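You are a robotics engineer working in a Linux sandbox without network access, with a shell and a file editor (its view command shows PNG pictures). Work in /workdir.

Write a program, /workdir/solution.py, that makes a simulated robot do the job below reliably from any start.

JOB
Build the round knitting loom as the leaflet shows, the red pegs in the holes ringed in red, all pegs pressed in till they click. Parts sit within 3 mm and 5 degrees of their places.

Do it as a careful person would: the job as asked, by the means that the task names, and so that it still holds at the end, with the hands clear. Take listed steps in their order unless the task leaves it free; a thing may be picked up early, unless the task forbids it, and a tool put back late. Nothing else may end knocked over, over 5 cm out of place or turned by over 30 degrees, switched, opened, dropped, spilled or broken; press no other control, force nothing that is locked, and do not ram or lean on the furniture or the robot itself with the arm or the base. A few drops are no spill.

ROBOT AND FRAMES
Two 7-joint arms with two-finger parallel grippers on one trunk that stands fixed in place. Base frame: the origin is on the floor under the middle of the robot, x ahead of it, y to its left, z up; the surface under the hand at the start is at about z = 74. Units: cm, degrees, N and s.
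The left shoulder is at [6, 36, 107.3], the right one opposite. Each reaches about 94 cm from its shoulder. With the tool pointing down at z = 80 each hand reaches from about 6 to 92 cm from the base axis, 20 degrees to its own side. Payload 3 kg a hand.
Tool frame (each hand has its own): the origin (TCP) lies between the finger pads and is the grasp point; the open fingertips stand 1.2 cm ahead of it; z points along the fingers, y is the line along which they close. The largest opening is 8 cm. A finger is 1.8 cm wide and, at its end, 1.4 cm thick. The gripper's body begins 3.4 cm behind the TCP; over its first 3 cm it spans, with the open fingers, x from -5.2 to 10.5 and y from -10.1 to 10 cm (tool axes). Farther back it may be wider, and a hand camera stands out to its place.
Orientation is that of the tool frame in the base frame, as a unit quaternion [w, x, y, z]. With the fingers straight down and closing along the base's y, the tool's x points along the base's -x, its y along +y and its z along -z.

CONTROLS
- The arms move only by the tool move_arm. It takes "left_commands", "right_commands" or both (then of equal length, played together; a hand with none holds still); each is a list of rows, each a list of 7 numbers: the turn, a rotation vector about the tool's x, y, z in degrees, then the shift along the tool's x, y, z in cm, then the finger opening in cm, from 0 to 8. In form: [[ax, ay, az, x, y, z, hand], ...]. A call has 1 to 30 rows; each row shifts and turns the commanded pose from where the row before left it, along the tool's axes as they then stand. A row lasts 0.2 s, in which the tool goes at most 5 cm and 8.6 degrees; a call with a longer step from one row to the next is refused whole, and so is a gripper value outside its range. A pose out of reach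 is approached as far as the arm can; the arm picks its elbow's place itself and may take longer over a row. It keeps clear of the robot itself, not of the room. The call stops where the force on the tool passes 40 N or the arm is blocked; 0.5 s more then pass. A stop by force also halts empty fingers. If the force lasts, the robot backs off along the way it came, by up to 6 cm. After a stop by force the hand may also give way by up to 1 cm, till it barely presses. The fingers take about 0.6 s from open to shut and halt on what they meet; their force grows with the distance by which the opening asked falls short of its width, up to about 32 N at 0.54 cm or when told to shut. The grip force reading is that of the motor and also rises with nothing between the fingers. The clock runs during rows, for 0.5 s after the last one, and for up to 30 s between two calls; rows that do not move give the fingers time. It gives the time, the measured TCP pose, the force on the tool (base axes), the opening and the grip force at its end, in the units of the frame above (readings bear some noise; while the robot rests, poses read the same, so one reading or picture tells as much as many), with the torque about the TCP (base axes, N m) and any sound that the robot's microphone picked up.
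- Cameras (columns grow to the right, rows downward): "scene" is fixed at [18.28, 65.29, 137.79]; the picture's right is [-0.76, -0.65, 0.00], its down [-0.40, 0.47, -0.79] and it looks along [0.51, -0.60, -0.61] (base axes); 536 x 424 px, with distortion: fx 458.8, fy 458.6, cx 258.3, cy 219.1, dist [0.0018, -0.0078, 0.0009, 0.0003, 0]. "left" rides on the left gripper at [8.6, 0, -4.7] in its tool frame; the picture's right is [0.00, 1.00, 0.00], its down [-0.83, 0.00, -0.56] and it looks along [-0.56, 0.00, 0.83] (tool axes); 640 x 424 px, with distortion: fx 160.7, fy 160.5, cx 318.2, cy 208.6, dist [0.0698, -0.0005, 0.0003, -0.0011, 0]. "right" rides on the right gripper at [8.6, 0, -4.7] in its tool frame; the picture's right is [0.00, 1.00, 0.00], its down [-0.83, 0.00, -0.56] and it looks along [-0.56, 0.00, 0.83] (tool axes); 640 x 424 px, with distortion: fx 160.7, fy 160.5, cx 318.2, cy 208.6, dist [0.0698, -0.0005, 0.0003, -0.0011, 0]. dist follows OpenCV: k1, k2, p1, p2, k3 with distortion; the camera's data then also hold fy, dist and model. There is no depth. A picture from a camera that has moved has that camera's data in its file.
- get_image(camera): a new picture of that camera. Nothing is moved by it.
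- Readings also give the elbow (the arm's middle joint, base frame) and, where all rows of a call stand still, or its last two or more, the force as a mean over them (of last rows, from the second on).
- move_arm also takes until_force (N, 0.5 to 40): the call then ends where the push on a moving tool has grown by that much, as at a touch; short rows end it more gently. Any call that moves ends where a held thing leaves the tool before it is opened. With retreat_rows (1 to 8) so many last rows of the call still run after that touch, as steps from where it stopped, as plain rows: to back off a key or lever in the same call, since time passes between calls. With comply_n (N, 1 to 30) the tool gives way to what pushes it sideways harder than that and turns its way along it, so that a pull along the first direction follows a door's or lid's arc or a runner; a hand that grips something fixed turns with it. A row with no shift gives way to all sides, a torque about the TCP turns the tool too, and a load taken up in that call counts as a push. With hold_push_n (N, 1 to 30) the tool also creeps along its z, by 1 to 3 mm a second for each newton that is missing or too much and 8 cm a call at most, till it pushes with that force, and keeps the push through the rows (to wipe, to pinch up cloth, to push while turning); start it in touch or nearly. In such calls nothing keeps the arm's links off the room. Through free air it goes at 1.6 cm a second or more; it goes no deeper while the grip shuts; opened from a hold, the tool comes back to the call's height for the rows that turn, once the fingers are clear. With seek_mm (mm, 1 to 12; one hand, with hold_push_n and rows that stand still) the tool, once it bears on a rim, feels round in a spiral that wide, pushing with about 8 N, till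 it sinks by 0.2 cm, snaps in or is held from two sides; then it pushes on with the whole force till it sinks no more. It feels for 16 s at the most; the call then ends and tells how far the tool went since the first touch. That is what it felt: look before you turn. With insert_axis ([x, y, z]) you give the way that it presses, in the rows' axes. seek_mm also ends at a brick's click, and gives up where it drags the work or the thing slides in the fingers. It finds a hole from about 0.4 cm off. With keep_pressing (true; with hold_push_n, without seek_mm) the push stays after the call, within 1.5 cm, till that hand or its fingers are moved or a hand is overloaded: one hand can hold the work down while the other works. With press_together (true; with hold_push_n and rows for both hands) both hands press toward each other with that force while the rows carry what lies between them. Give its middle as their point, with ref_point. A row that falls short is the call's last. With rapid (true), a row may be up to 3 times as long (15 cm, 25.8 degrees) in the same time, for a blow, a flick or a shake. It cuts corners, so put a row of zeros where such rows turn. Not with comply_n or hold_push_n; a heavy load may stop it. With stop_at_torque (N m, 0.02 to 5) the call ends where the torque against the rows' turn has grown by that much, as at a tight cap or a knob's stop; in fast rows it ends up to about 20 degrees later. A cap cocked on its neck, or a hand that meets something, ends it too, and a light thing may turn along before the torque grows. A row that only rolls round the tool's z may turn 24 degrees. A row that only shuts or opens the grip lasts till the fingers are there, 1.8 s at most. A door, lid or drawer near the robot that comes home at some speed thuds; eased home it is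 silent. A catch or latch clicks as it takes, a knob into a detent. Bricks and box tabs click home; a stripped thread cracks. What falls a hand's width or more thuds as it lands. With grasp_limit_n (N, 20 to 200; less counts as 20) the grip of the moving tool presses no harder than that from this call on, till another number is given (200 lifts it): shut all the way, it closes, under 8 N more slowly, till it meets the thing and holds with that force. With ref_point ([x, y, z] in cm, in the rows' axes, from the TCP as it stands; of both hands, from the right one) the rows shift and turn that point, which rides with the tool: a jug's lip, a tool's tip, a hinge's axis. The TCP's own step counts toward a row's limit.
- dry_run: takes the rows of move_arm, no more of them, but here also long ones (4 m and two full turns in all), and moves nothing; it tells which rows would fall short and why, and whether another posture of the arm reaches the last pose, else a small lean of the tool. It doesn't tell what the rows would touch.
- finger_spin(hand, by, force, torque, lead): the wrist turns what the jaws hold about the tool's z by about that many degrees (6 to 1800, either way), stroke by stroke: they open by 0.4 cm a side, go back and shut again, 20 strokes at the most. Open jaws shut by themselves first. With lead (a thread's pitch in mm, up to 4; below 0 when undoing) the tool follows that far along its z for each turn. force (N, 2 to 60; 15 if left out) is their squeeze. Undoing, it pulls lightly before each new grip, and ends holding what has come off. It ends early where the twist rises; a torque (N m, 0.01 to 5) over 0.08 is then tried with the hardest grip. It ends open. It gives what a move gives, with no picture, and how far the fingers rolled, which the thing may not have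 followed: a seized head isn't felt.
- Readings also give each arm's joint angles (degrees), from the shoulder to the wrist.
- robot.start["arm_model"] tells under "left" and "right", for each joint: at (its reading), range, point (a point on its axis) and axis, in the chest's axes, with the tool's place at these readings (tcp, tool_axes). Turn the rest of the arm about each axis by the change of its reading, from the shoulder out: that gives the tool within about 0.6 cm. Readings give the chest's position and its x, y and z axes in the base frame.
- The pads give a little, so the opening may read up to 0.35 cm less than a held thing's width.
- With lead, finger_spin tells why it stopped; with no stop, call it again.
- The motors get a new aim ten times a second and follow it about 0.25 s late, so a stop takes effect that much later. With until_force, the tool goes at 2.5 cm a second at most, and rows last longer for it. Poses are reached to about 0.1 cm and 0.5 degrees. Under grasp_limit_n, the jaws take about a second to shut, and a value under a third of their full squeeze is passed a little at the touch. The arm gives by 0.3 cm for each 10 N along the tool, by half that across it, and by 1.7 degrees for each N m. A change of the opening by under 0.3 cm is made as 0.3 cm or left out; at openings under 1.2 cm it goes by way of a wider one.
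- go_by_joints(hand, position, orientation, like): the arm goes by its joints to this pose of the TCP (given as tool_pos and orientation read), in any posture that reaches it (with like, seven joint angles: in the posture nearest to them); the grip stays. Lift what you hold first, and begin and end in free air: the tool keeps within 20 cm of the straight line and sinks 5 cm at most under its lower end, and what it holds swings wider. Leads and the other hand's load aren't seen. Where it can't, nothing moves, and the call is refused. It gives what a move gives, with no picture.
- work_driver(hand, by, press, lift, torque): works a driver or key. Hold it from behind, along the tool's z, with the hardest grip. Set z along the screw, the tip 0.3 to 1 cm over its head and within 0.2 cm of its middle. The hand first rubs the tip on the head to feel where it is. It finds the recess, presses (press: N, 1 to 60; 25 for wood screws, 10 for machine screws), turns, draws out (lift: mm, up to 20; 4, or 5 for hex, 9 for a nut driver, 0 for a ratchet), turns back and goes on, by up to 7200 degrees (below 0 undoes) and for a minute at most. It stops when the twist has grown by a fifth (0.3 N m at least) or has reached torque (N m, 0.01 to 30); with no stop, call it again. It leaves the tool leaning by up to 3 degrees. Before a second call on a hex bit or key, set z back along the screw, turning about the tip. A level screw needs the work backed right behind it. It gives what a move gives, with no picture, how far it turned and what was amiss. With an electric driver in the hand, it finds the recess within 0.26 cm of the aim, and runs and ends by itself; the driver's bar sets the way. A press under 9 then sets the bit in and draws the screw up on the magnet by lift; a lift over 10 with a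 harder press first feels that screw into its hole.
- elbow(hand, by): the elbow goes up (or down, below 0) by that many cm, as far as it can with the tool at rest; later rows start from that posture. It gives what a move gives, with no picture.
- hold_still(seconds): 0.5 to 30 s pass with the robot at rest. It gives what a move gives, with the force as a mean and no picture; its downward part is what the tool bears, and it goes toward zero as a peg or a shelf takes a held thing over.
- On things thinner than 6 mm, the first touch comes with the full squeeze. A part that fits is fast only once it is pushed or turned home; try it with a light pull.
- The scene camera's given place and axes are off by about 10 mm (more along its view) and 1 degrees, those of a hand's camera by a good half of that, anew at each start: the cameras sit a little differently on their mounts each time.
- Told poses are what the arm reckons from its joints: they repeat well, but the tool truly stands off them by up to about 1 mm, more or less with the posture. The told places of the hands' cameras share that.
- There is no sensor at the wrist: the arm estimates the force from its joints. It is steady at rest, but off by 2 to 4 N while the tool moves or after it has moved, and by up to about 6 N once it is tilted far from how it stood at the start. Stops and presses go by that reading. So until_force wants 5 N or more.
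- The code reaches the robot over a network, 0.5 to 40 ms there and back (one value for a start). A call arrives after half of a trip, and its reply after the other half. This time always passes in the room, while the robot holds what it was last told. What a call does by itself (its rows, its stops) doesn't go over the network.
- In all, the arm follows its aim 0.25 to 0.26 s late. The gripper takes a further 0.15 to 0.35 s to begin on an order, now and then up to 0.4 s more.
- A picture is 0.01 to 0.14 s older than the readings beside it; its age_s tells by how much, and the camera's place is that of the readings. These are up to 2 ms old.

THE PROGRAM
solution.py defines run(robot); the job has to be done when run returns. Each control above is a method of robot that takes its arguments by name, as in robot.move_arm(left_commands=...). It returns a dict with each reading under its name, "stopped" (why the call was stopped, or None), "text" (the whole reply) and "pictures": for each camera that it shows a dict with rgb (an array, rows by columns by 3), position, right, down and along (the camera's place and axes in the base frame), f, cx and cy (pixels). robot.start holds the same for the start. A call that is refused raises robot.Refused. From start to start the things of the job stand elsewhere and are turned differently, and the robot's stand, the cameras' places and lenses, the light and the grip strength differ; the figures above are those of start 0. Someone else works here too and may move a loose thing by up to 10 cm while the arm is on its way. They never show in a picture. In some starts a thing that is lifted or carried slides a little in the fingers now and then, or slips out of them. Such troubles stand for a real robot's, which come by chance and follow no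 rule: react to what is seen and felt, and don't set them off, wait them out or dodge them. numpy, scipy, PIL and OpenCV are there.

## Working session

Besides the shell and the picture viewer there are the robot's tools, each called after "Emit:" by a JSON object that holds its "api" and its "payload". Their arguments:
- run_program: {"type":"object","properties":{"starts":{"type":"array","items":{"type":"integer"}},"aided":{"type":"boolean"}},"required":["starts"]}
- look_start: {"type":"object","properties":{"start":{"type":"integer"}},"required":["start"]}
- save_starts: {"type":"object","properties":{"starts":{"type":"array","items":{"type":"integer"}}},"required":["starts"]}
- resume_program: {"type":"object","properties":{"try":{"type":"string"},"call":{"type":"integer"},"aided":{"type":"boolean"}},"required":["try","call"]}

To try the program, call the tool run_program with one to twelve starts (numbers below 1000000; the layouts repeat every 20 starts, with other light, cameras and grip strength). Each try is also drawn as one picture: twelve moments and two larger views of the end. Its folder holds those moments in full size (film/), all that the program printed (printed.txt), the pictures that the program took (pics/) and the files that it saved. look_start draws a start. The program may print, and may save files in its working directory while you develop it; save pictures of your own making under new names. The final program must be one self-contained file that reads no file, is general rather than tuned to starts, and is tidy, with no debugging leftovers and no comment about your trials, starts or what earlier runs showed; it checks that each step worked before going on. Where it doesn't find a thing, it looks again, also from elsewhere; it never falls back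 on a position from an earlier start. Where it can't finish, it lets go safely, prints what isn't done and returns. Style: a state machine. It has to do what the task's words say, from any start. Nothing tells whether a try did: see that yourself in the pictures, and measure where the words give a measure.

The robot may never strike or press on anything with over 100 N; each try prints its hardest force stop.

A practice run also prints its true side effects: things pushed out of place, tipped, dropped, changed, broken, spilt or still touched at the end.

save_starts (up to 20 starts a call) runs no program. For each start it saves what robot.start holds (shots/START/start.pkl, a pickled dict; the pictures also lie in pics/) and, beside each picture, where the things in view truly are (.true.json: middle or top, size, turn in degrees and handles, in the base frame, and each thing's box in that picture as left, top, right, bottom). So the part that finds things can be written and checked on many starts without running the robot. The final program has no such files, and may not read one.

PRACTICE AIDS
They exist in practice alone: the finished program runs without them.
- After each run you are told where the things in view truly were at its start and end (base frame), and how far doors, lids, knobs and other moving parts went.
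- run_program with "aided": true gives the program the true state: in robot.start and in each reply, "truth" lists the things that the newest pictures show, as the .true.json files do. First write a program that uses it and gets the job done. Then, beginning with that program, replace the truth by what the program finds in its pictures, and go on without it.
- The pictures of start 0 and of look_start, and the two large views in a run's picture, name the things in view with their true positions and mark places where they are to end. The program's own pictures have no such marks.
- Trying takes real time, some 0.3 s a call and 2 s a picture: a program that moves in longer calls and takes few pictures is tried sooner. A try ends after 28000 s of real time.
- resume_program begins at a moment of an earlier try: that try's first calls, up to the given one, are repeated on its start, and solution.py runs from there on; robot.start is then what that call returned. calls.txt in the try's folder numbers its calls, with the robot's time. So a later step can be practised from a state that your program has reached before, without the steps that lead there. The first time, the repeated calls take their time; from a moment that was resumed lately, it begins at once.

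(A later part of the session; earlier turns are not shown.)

View /workdir/tmp/a.png

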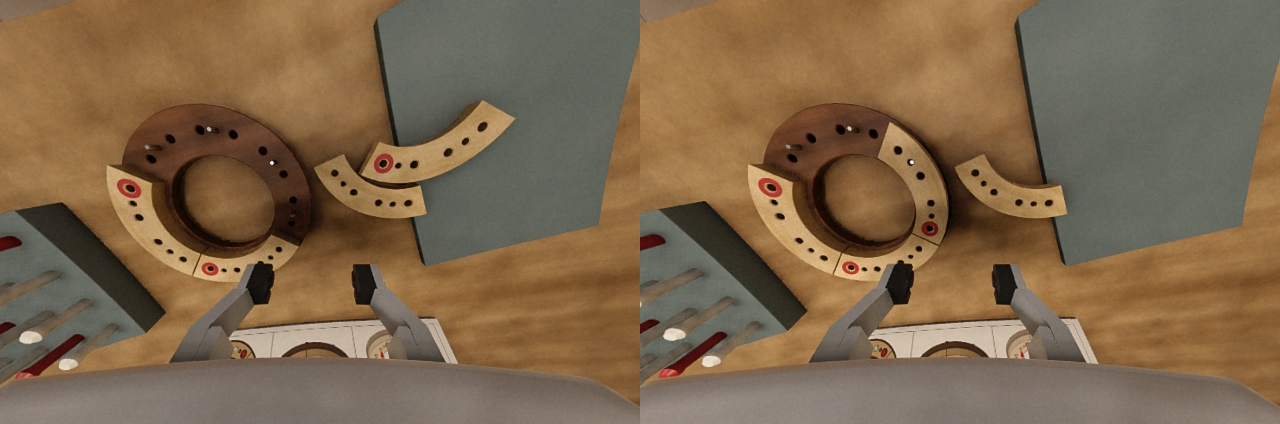

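```bash
cd /workdir && wc -l src/*.py && cat src/a_head.py src/b_geom.py src/c_view.py
```

```text
   58 src/a_head.py
  100 src/b_geom.py
   67 src/c_view.py
  122 src/d1_marks.py
  175 src/d2_things.py
   84 src/d3_pegs.py
  138 src/e_arm.py
  251 src/f_bench.py
  219 src/g_plan.py
  577 src/h_job.py
 1791 total
"""Builds the round knitting loom: base ring, four quarter rims, red pegs, white pegs.

Units are cm, degrees and N. Poses are 4x4 matrices in the robot's base frame.
"""
import collections
import enum
import itertools
import math

import cv2
import numpy as np
from scipy import ndimage
from scipy.optimize import least_squares
from scipy.spatial.transform import Rotation

# The table and what stands on it.
TABLE_Z = 74.0
MAT_Z = TABLE_Z + 1.2
MAT_HALF = (14.5, 9.5)
HOLDER_Z = TABLE_Z + 3.1
HOLDER_HALF = (9.7, 9.7)
HOLDER_PITCH = 4.8
HOLDER_PEG_TOP = TABLE_Z + 7.2
LEAFLET_HALF_WIDTH = 21.0
LEAFLET_LEAN = 25.0

# The kit.
RING_Z = TABLE_Z + 1.7
RING_RADII = (6.0, 10.8)
RIM_RADII = (6.6, 10.4)
RIM_HEIGHT = 1.6
RIM_HALF_ANGLE = 44.3
HOLE_CIRCLE = 8.5
HOLE_ANGLES = -33.75 + 22.5 * np.arange(16)
PEG_LENGTH = 6.5
PEG_STEM = 2.4
HEAD_DEPTH = 0.28
SEATED_PEG_TOP = TABLE_Z + 7.4

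# The robot.
SHOULDER = {"left": np.array([6.0, 36.0, 107.3]), "right": np.array([6.0, -36.0, 107.3])}
TWIST_RANGE = {"left": (-209.0, 119.0), "right": (-119.0, 209.0)}
ARM_LENGTH = 71.9
FLAT_REACH = 78.6
WRIST_ALONG, WRIST_ASIDE = 20.7, 8.8
CAMERA_PLACE = np.array([8.56, 0.0, -4.67])
CAMERA_TILT = 34.2
UP = np.array([0.0, 0.0, 1.0])
POINT_DOWN = np.diag([-1.0, 1.0, -1.0])
STILL = (0.0,) * 6

# How the work is done.
PEG_GRIP_DEPTH = 2.0
PEG_HOVER = 7.5
AWKWARD = 4.0
PATIENCE = 8


# ---------------------------------------------------------------- geometry

def turn(vector):
    """Rotation matrix of a rotation vector in degrees."""
    return Rotation.from_rotvec(np.array(vector, float), degrees=True).as_matrix()


def turn_vector(matrix):
    return Rotation.from_matrix(matrix[:3, :3]).as_rotvec(degrees=True)


def frame(place=(0, 0, 0), axes=None):
    pose = np.eye(4)
    pose[:3, 3] = place
    if axes is not None:
        pose[:3, :3] = axes
    return pose


def level(x, y, z, yaw):
    return frame((x, y, z), turn((0, 0, yaw)))


def shifted(pose, by):
    return frame(pose[:3, 3] + np.asarray(by, float), pose[:3, :3])


def nudged(pose, step):
    """The pose moved by (x, y, z, turn about x, y, z) in its own axes."""
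    return pose @ frame(step[:3], turn(step[3:]))


def inverse(pose):
    return frame(-pose[:3, :3].T @ pose[:3, 3], pose[:3, :3].T)


def carry(pose, points):
    return np.asarray(points, float) @ pose[:3, :3].T + pose[:3, 3]


def polar(radius, angle, z=0.0):
    radius, angle, z = np.broadcast_arrays(radius, np.radians(angle), z)
    return np.stack([radius * np.cos(angle), radius * np.sin(angle), z], -1).astype(float)


def bearing(vector):
    return math.degrees(math.atan2(vector[1], vector[0]))


def wrap(angle, period=360.0):
    return (angle + period / 2) % period - period / 2


def norm(vector):
    return np.linalg.norm(vector, axis=-1)


def swing(start, end):
    """The shortest rotation vector that takes one unit vector to another."""
    axis = np.cross(start, end)
    return axis / max(norm(axis), 1e-9) * math.degrees(math.atan2(norm(axis), np.dot(start, end)))


def tool_axes(yaw, lean=0.0):
    """Fingers down, turned by yaw; a positive lean lifts the camera's side."""
    return turn((0, 0, yaw)) @ POINT_DOWN @ turn((0, lean, 0))


def tilt_and_yaw(pose):
    tilt = swing(-UP, pose[:3, 2])
    return tilt, bearing(turn(-tilt) @ -pose[:3, 0])


def square_grid(half, cell):
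    steps = cell * np.arange(-round(half / cell), round(half / cell) + 1)
    x, y = np.meshgrid(steps, steps)
    return np.dstack([x, y, np.zeros_like(x)])


def circle(radius, count, z=0.0):
    return polar(radius, np.arange(count) * 360 / count, z)


def rectangle(half_x, half_y, spacing=0.5):
    """Points along the outline of a rectangle."""
    corners = np.array([(-half_x, -half_y, 0), (half_x, -half_y, 0), (half_x, half_y, 0), (-half_x, half_y, 0)])
    return np.vstack([np.linspace(a, b, math.ceil(norm(b - a) / spacing), endpoint=False)
                      for a, b in zip(corners, np.roll(corners, -1, 0))])


def sheet(xs, ys, spacing, z=0.0):
    """Points all over a level rectangle that spans the two ranges."""
    x, y = np.meshgrid(*(np.linspace(a, b, math.ceil((b - a) / spacing) + 1) for a, b in (xs, ys)))
    return np.column_stack([x.ravel(), y.ravel(), np.full(x.size, z)])


def sector(radii, half_angle, spacing, z=0.0):
    """Points all over a part of a flat ring."""
    points = sheet(radii, np.radians((-half_angle, half_angle)) * radii[1], spacing)
    return polar(points[:, 0], np.degrees(points[:, 1] / radii[1]), z)


# ---------------------------------------------------------------- pictures

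class View:
    """A picture from a hand camera, with the tool pose at which it was taken.

    Its colours are kept as tones: ln(R/G), ln(G/B) and ln(G), less those of the table.
    """

    def __init__(self, picture, tool_place, gap, mount, table_tone=0.0):
        light = np.log(picture["rgb"][..., :3].astype(np.float32) + 4)
        red, green, blue = np.moveaxis(light, -1, 0)
        self.tone = np.dstack([red - green, green - blue, green]) - np.float32(table_tone)
        self.lens = np.array([picture["f"], picture.get("fy", picture["f"])], float)
        self.middle = np.array([picture["cx"], picture["cy"]], float)
        self.dist = np.array(picture.get("dist", np.zeros(5)), float)
        axes = Rotation.from_matrix(np.array([picture["right"], picture["down"], picture["along"]]).T).as_matrix()
        self.seat = frame(CAMERA_PLACE, turn((0, -CAMERA_TILT, 0)) @ turn((0, 0, 90)))
        self.tool = frame(tool_place, axes @ self.seat[:3, :3].T)
        self.remount(mount)
        self.clear = np.ones(self.tone.shape[:2], np.uint8)
        for outline in hand_outlines(gap):
            cv2.fillPoly(self.clear, [self.project(carry(self.tool, outline)).astype(np.int32)], 0)
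        self.clear = cv2.erode(self.clear, np.ones((5, 5) if np.any(mount) else (21, 21), np.uint8))

    def remount(self, mount):
        self.camera = nudged(self.tool @ self.seat, mount)
        self.eye = self.camera[:3, 3]

    def project(self, points):
        local = (np.asarray(points, float) - self.eye) @ self.camera[:3, :3]
        flat = local[..., :2] / np.maximum(local[..., 2:], 0.2 * norm(local)[..., None])
        x, y = flat[..., 0], flat[..., 1]
        k1, k2, p1, p2, k3 = self.dist
        r2 = x * x + y * y
        gain = 1 + r2 * (k1 + r2 * (k2 + r2 * k3))
        bent = np.stack([x * gain + 2 * p1 * x * y + p2 * (r2 + 2 * x * x),
                         y * gain + p1 * (r2 + 2 * y * y) + 2 * p2 * x * y], -1)
        ahead = local[..., 2:] > 0.2 * norm(local)[..., None]
        return np.where(ahead, self.lens * bent + self.middle, 5000.0 * np.sign(flat + 1e-9))

    def hide(self, points, radius=6):
        """Leaves out the part of the picture that a cloud of points covers."""
        for pixel in self.project(points).astype(int):
            cv2.circle(self.clear, tuple(map(int, pixel)), radius, 0, -1)

    def sample(self, points, image=None):
        """The tones (or another image's values) at a table of points, and which of them the camera sees."""
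        pixels = self.project(points).astype(np.float32)
        image = self.tone if image is None else image
        tone = cv2.remap(image, pixels, None, cv2.INTER_LINEAR, borderMode=cv2.BORDER_REPLICATE)
        return tone, cv2.remap(self.clear, pixels, None, cv2.INTER_NEAREST) > 0

    def patch(self, pose, half, cell):
        """The picture laid onto the xy plane of a pose: rows go with y, columns with x."""
        return self.sample(carry(pose, square_grid(half, cell)))


def hand_outlines(gap):
    """What the hand hides from its own camera, as outlines in the tool frame."""
    across = np.linspace(-10, 10, 21)
    yield [(3.0, y, -3.7) for y in across] + [(3.0, y, -7.0) for y in across[::-1]]
    for sign in (-1, 1):
        yield [(x, sign * (gap / 2 + y), z) for x, y, z in
               [(0.9, 0, 1.1), (0.9, 0.9, 1.1), (1.0, 1.8, -1.2), (1.1, 2.7, -3.8), (1.1, 0.6, -3.8),
                (-1.0, 0.6, -3.8), (-0.9, 0, -0.8), (-0.9, 0, 1.1)]]
```

```bash
cd /workdir && cat src/d1_marks.py src/d2_things.py
```

```text
# ---------------------------------------------------------------- finding and measuring

def ramp(value, zero, one):
    return np.clip((value - zero) / (one - zero), 0, 1)


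def redness(tone, cell=None):
    return ramp(tone[..., 0], 0.2, 0.4)


def walnut(tone, cell=None):
    return ramp(tone[..., 0], 0.02, 0.1) * ramp(tone[..., 2], -0.05, -0.3) * ramp(tone[..., 1], -0.3, -0.2)


def slate(tone, cell=None):
    return ramp(tone[..., 0], -0.1, -0.18) * ramp(tone[..., 1], -0.1, -0.22) * ramp(tone[..., 2], 0.45, 0.15)


def whiteness(tone, cell=None):
    return ramp(tone[..., 1], -0.12, -0.24) * ramp(tone[..., 2], -0.15, 0.15)


def hole_shade(tone):
    return -np.exp(tone[..., 0] + tone[..., 2])


def white_shade(tone):
    return np.exp(tone[..., 2] - tone[..., 1])


def red_shade(tone):
    return 0.5 + np.exp(tone[..., 2]) * np.maximum(np.expm1(tone[..., 0]), 0)


def stands_out(shade, width, cell):
    """How far a shade rises above its surroundings, in spots and stripes narrower than a width."""
    disc = cv2.getStructuringElement(cv2.MORPH_ELLIPSE, (2 * round(width / cell / 2) + 1,) * 2)
    return cv2.morphologyEx(shade, cv2.MORPH_TOPHAT, disc)


def disc_match(shade, radius, cell):
    """How much each place looks like the middle of a disc that stands out, from -1 to 1."""
    disc = ramp(norm(square_grid(1.55 * radius, cell)), radius + 0.1, radius - 0.1).astype(np.float32)
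    shade = cv2.copyMakeBorder(shade.astype(np.float32), *[len(disc) // 2] * 4, cv2.BORDER_REPLICATE)
    mean = cv2.blur(shade, disc.shape)
    spread = np.sqrt(np.maximum(cv2.blur(shade * shade, disc.shape) - mean * mean, 0))
    match = cv2.filter2D(shade, -1, (disc - disc.mean()) / (disc.std() * disc.size))
    inner = slice(len(disc) // 2, -(len(disc) // 2))
    return (match / np.hypot(spread, 0.04 * np.abs(mean) + 1e-3))[inner, inner]


def search(view, layers, centre, reach, yaws, cell):
    """The best match of a level pattern near a centre, as score, x, y and yaw.

    A layer of the pattern is a height, a measure of evidence, points and their total weight.
    """
    extent = max(norm(points[:, :2]).max() for _, _, points, _ in layers) + cell
    size = round(extent / cell)
    maps = {}
    for height, evidence, _, _ in layers:
        if (height, evidence) not in maps:
            tone, seen = view.patch(frame((*centre[:2], height)), (round(reach / cell) + size) * cell, cell)
            maps[height, evidence] = np.float32(evidence(tone, cell) * seen)
    best = (-np.inf, 0.0, 0.0, 0.0)
    for yaw in yaws:
        kernels = {key: np.zeros((2 * size + 1,) * 2, np.float32) for key in maps}
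        for height, evidence, points, weight in layers:
            cells = np.round(points @ turn((0, 0, -yaw)) / cell).astype(int) + size
            np.add.at(kernels[height, evidence], (cells[:, 1], cells[:, 0]), weight / len(points))
        total = sum(cv2.matchTemplate(maps[key], kernels[key], cv2.TM_CCORR) for key in maps)
        _, score, _, place = cv2.minMaxLoc(total)
        best = max(best, (score, *(centre[:2] + cell * (np.array(place) - len(total) // 2)), yaw))
    return best


Mark = collections.namedtuple("Mark", "place radius shade")


def spot(view, pose, mark, slack):
    """The pixel at which a round mark shows near its expected place, or None."""
    cell = mark.radius / 9
    at = pose @ frame(mark.place)
    tone, seen = view.patch(at, slack + 1.55 * mark.radius, cell)
    match = disc_match(mark.shade(tone), mark.radius, cell)
    away = norm(square_grid(slack + 1.55 * mark.radius, cell))
    seen = cv2.erode(np.uint8(seen), np.ones((19, 19), np.uint8)) > 0
    row, column = np.unravel_index(np.where(seen & (away <= slack), match, -1).argmax(), match.shape)
    near = match[row - 1:row + 2, column - 1:column + 2]
    if near.shape != (3, 3) or not seen[row, column] or not 0.55 < near[1, 1] == near.max():
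        return None
    fine = [(a - c) / (2 * (a - 2 * b + c) - 1e-9) for a, b, c in (near[1], near[:, 1])]
    return view.project(carry(at, (*(cell * (np.array([column, row]) + fine - len(match) // 2)), 0.0)))


def spot_all(view, pose, marks, slack):
    """The places and the pixels of those marks that show, and how vague they are beside a small hole."""
    found = [(mark, spot(view, pose, mark, slack)) for mark in marks]
    found = [(*mark.place, *pixel, max(mark.radius / 0.43, 1.0)) for mark, pixel in found if pixel is not None]
    return np.hsplit(np.reshape(found, (-1, 6)), [3, 5])


def fit(view, start, marks, leeway, slacks):
    """Moves a pose until its marks meet the picture; gives the pose and how many marks agree.

    leeway tells how far the pose is expected to be off along and about each of its axes.
    """
    leeway, step, agreeing = np.array(leeway, float), np.zeros(6), 0
    for slack in slacks:
        places, pixels, vagueness = spot_all(view, nudged(start, step * leeway), marks, slack)
        if len(places) < 2:
            return start, 0

        def misses(step):
            return (view.project(carry(nudged(start, step * leeway), places)) - pixels) / vagueness

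        for loss, scale in (("soft_l1", 3.0), ("cauchy", 2.0)):
            step = least_squares(lambda step: np.r_[misses(step).ravel() / 0.3, step], step,
                                 loss=loss, f_scale=scale).x
        agreeing = int(np.sum(norm(misses(step)) < 1.2))
    return nudged(start, step * leeway), agreeing


RING_MARKS = [Mark(place, 0.43, hole_shade) for place in polar(HOLE_CIRCLE, HOLE_ANGLES, -0.07)]


def table_tone(view):
    """The table's colour: the commonest of the yellowish ones in front of the robot."""
    tone, seen = view.patch(frame((68, view.eye[1], TABLE_Z)), 40, 0.5)
    band = np.abs(square_grid(40, 0.5)[..., 0]) < 12
    tones = tone[seen & band]
    return np.median(tones[tones[:, 1] > np.percentile(tones[:, 1], 85) - 0.12], axis=0)


def find_ring(view, near, reach):
    """Roughly where the bare base ring is, by its dark wood, or None."""
    layers = [(RING_Z, walnut, np.vstack([circle(r, 60) for r in (6.6, 7.4, 9.5, 10.2)]), 1.0),
              (RING_Z, walnut, np.vstack([circle(4.4, 40), circle(12.6, 80)]), -1.0)]
    score, x, y, _ = search(view, layers, near, reach, [0.0], 0.25)
    print('   ring', round(score, 2), x, y)  #D
    return np.array([x, y, RING_Z]) if score > 0.25 else None


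def hole_evidence(tone, cell):
    return cv2.dilate(disc_match(hole_shade(tone), 0.42, cell), np.ones((3, 3), np.uint8))


def sight_ring(view, near, yaw):
    """The ring's holes in a picture from a camera whose mount is not known yet."""
    centre = find_ring(view, near, 5.0)
    if centre is None:
        return None
    matches = []
    for rise in np.arange(-3.0, 3.1, 0.5):
        lifted = centre + (view.eye - centre) * rise / (view.eye[2] - RING_Z)
        layers = [(lifted[2], hole_evidence, polar(HOLE_CIRCLE, HOLE_ANGLES), 1.0)]
        matches.append((*search(view, layers, lifted, 3.2, yaw + np.arange(-11.25, 11.25, 1.5), 0.1), lifted[2]))
    _, x, y, yaw, z = max(matches)
    pose, agreeing = fit(view, level(x, y, z, yaw), RING_MARKS, (1, 1, 1, 1.5, 1.5, 3), (0.6, 0.4))
    print('   sight', np.round(max(matches), 2), agreeing)  #D
    return pose if agreeing >= 8 else None


def calibrate(views, poses):
    """How a camera sits on its mount and where the ring is, or None if the views disagree."""
    sightings = [spot_all(view, pose, RING_MARKS, 0.3) for view, pose in zip(views, poses)]
    start = level(*poses[0][:2, 3], RING_Z, bearing(poses[0][:, 0]))

    def ring_of(guess):
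        return nudged(start, (guess[6], guess[7], 0, 0, 0, guess[8]))

    def misses(guess):
        for view in views:
            view.remount(guess[:6])
        return np.vstack([view.project(carry(ring_of(guess), places)) - pixels
                          for view, (places, pixels, _) in zip(views, sightings)])

    guess = least_squares(lambda guess: np.r_[misses(guess).ravel() / 0.3, guess[:6] / 0.7], np.zeros(9),
                          loss="soft_l1", f_scale=2.0).x
    print('   calib', np.round(guess[:6], 2), np.round(np.percentile(norm(misses(guess)), [50, 80, 100]), 2))  #D
    return (guess[:6], ring_of(guess)) if np.percentile(norm(misses(guess)), 80) < 0.8 else None


def grain_strength(view, ring):
    """How strongly the wood of the bare ring is streaked along the pose's x axis."""
    tone, seen = view.patch(ring, RING_RADII[1], 0.1)
    grid = square_grid(RING_RADII[1], 0.1)
    plain = np.float32(seen & (np.abs(np.abs(norm(grid) - HOLE_CIRCLE) - 1.35) < 0.65))
    shade = (tone[..., 2] + tone[..., 0] / 2) * plain
    fine, coarse = (cv2.GaussianBlur(shade, (0, 0), sigma) / (cv2.GaussianBlur(plain, (0, 0), sigma) + 1e-6)
                    for sigma in (0.8, 5.0))
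    streaks = np.clip(fine - coarse, -0.1, 0.1) * plain
    return (sum(np.sum(streaks * np.roll(streaks, step, 1)) for step in range(5, 14))
            / sum(np.sum(streaks ** 2 * np.roll(plain, step, 1)) + 1e-6 for step in range(5, 14)))


def along_grain(views, ring):
    """The ring's pose with x along its grain: the rims belong on its x and y axes."""
    poses = [ring @ level(0, 0, 0, 22.5 * k) for k in range(8)]
    print('   grain', np.round([np.mean([grain_strength(view, pose) for view in views]) for pose in poses], 2))  #D
    return max(poses, key=lambda pose: sum(grain_strength(view, pose) for view in views))


def find_table_edge(view, before):
    """The x of the table's front edge: the farthest line before the kit along which the colour steps."""
    xs, ys = np.arange(before - 28, before, 0.25), view.eye[1] + np.arange(-45, 45, 1.0)
    tone, seen = view.sample(np.dstack([*np.meshgrid(xs, ys), np.full((len(ys), len(xs)), TABLE_Z)]))
    tone = cv2.blur(tone, (3, 3)) * (2.0, 2.0, 1.0)
    step = np.percentile(norm(tone[:, 6:] - tone[:, :-6]) * seen[:, 6:] * seen[:, :-6], 35, axis=0)
    last = np.flatnonzero(step >= min(0.2, 0.7 * step.max()))[-1]
    first = max(last - 7, 0)
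    print('   edge', np.round(step.max(), 2), np.round(step[first:last + 1].max(), 2), np.round(step[last + 3:].max(initial=0), 2))  #D
    return xs[3 + first + step[first:last + 1].argmax()]


def find_slab(view, half, height, near, reach):
    """The pose of a slate-coloured rectangle, or None."""
    layers = [(height, slate, rectangle(half[0] - 0.8, half[1] - 0.8), 1.0),
              (height, slate, rectangle(half[0] + 0.8, half[1] + 0.8), -0.5),
              (height, slate, rectangle(half[0] + 3.0, half[1] + 3.0), -0.5)]
    score, x, y, yaw = search(view, layers, near, reach, np.arange(-44, 45, 2.0), 0.4)
    print('   slab', round(score, 2))  #D
    return level(x, y, height, yaw) if score > 0.3 else None


def find_leaflet(view):
    """The middle of the leaflet's lower edge, with x pointing behind it, or None."""
    def line(x, first, last):
        return np.linspace((x, first, 0), (x, last, 0), 60)

    width = LEAFLET_HALF_WIDTH
    ends = np.vstack([line(1.0, width + 1, width + 3), line(1.0, -width - 3, -width - 1)])
    layers = [(TABLE_Z, whiteness, np.vstack([line(x, 0.5 - width, width - 0.5) for x in (0.8, 1.6)]), 1.0),
              (TABLE_Z, whiteness, np.vstack([line(x, -width, width) for x in (-0.8, -1.6)]), -0.8),
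              (TABLE_Z, whiteness, ends, -0.2)]
    score, x, y, yaw = search(view, layers, np.array([96.0, 5.0]), 20, np.arange(-24, 25, 1.5), 0.4)
    print('   leaflet', round(score, 2))  #D
    return level(x, y, TABLE_Z, yaw) if score > 0.3 else None


def rim_mark(angle, radius):
    return Mark(polar(HOLE_CIRCLE, angle, -0.05) - (HOLE_CIRCLE, 0, 0), radius, hole_shade)


RIM_MARKS = [rim_mark(angle, 0.33 if abs(angle) == 22.5 else 0.41) for angle in (-33.75, -22.5, -11.25, 11.25, 22.5, 33.75)]
MARKS_PAST_RIM = [rim_mark(angle, 0.41) for angle in (-56.25, 56.25)]


def is_pale_wood(view, points):
    red_green, green_blue, light = np.median(view.sample(points[None])[0][0], axis=0)
    return red_green < 0.05 and green_blue > -0.3 and light > -0.3


def red_side_up(view, rim):
    """Whether the red ring shows round a rim's first hole."""
    places = carry(rim, RIM_MARKS[0].place + np.array([circle(0.8, 12), circle(1.45, 12)]))
    ring, wood = np.median(view.sample(places)[0][..., 0], axis=1)
    return ring > max(wood + 0.1, 0.1)


def find_rims(view, near, reach):
    """The poses of the rims that show near a place, each told by its row of holes in pale wood.

    The holes look the same from both sides, so a rim that lies upside down is given as if it lay right.
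    """
    cell, plane = 0.1, frame((*near[:2], MAT_Z + 1.2))
    tone, seen = view.patch(plane, reach + 11, cell)
    holes = np.pad(hole_evidence(tone, cell) * seen, 1)
    _, _, _, middles = cv2.connectedComponentsWithStats(np.uint8(holes > 0.62))
    grid = np.array(list(itertools.product(np.arange(0, 360, 1.5), np.arange(-28, 29, 7.0), (-20.0, 0.0, 20.0))))
    axes = Rotation.from_euler("ZXY", grid, degrees=True).as_matrix()
    offsets = np.einsum("nij,kj->nki", axes, [mark.place - RIM_MARKS[0].place for mark in RIM_MARKS[1:]])
    rims = []
    for middle in carry(plane, np.pad(cell * (middles[1:] - len(holes) // 2), ((0, 0), (0, 1)))):
        if norm(middle - near) > reach + 5 or not is_pale_wood(view, middle + circle(1.4, 12)):
            continue
        guesses = []
        for height in np.arange(TABLE_Z + 1.6, MAT_Z + 4.0, 0.6):
            origin = middle + (view.eye - middle) * (height - middle[2]) / (view.eye[2] - middle[2])
            rays = origin + offsets - view.eye
            flat = view.eye[:2] + rays[..., :2] * (middle[2] - view.eye[2]) / rays[..., 2:]
            cells = np.clip(np.round((flat - near[:2]) / cell).astype(int) + len(holes) // 2, 0, len(holes) - 1)
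            score = holes[cells[..., 1], cells[..., 0]].mean(1) - 0.003 * norm(grid[:, 1:])
            lowest = height + np.minimum(offsets[..., 2].min(1), 0)
            score[np.abs(lowest - TABLE_Z - 2.6) > 1.1] = -1
            guesses.append((score.max(), frame(origin, axes[score.argmax()]) @ frame(-RIM_MARKS[0].place)))
        score, guess = max(guesses, key=lambda entry: entry[0])
        if score > 0.5:
            rim, agreeing = fit(view, guess, RIM_MARKS, (0.5, 0.5, 0.5, 5, 5, 3), (0.45, 0.3))
            if agreeing >= 5: print('   rim 0', np.round(middle[:2], 1), round(score, 2), agreeing, red_side_up(view, rim))  #D
            goes_on = any(spot(view, rim, mark, 0.4) is not None for mark in MARKS_PAST_RIM)
            if agreeing >= 5 and (red_side_up(view, rim) or not goes_on):
                rims.append(rim)
    return rims
```

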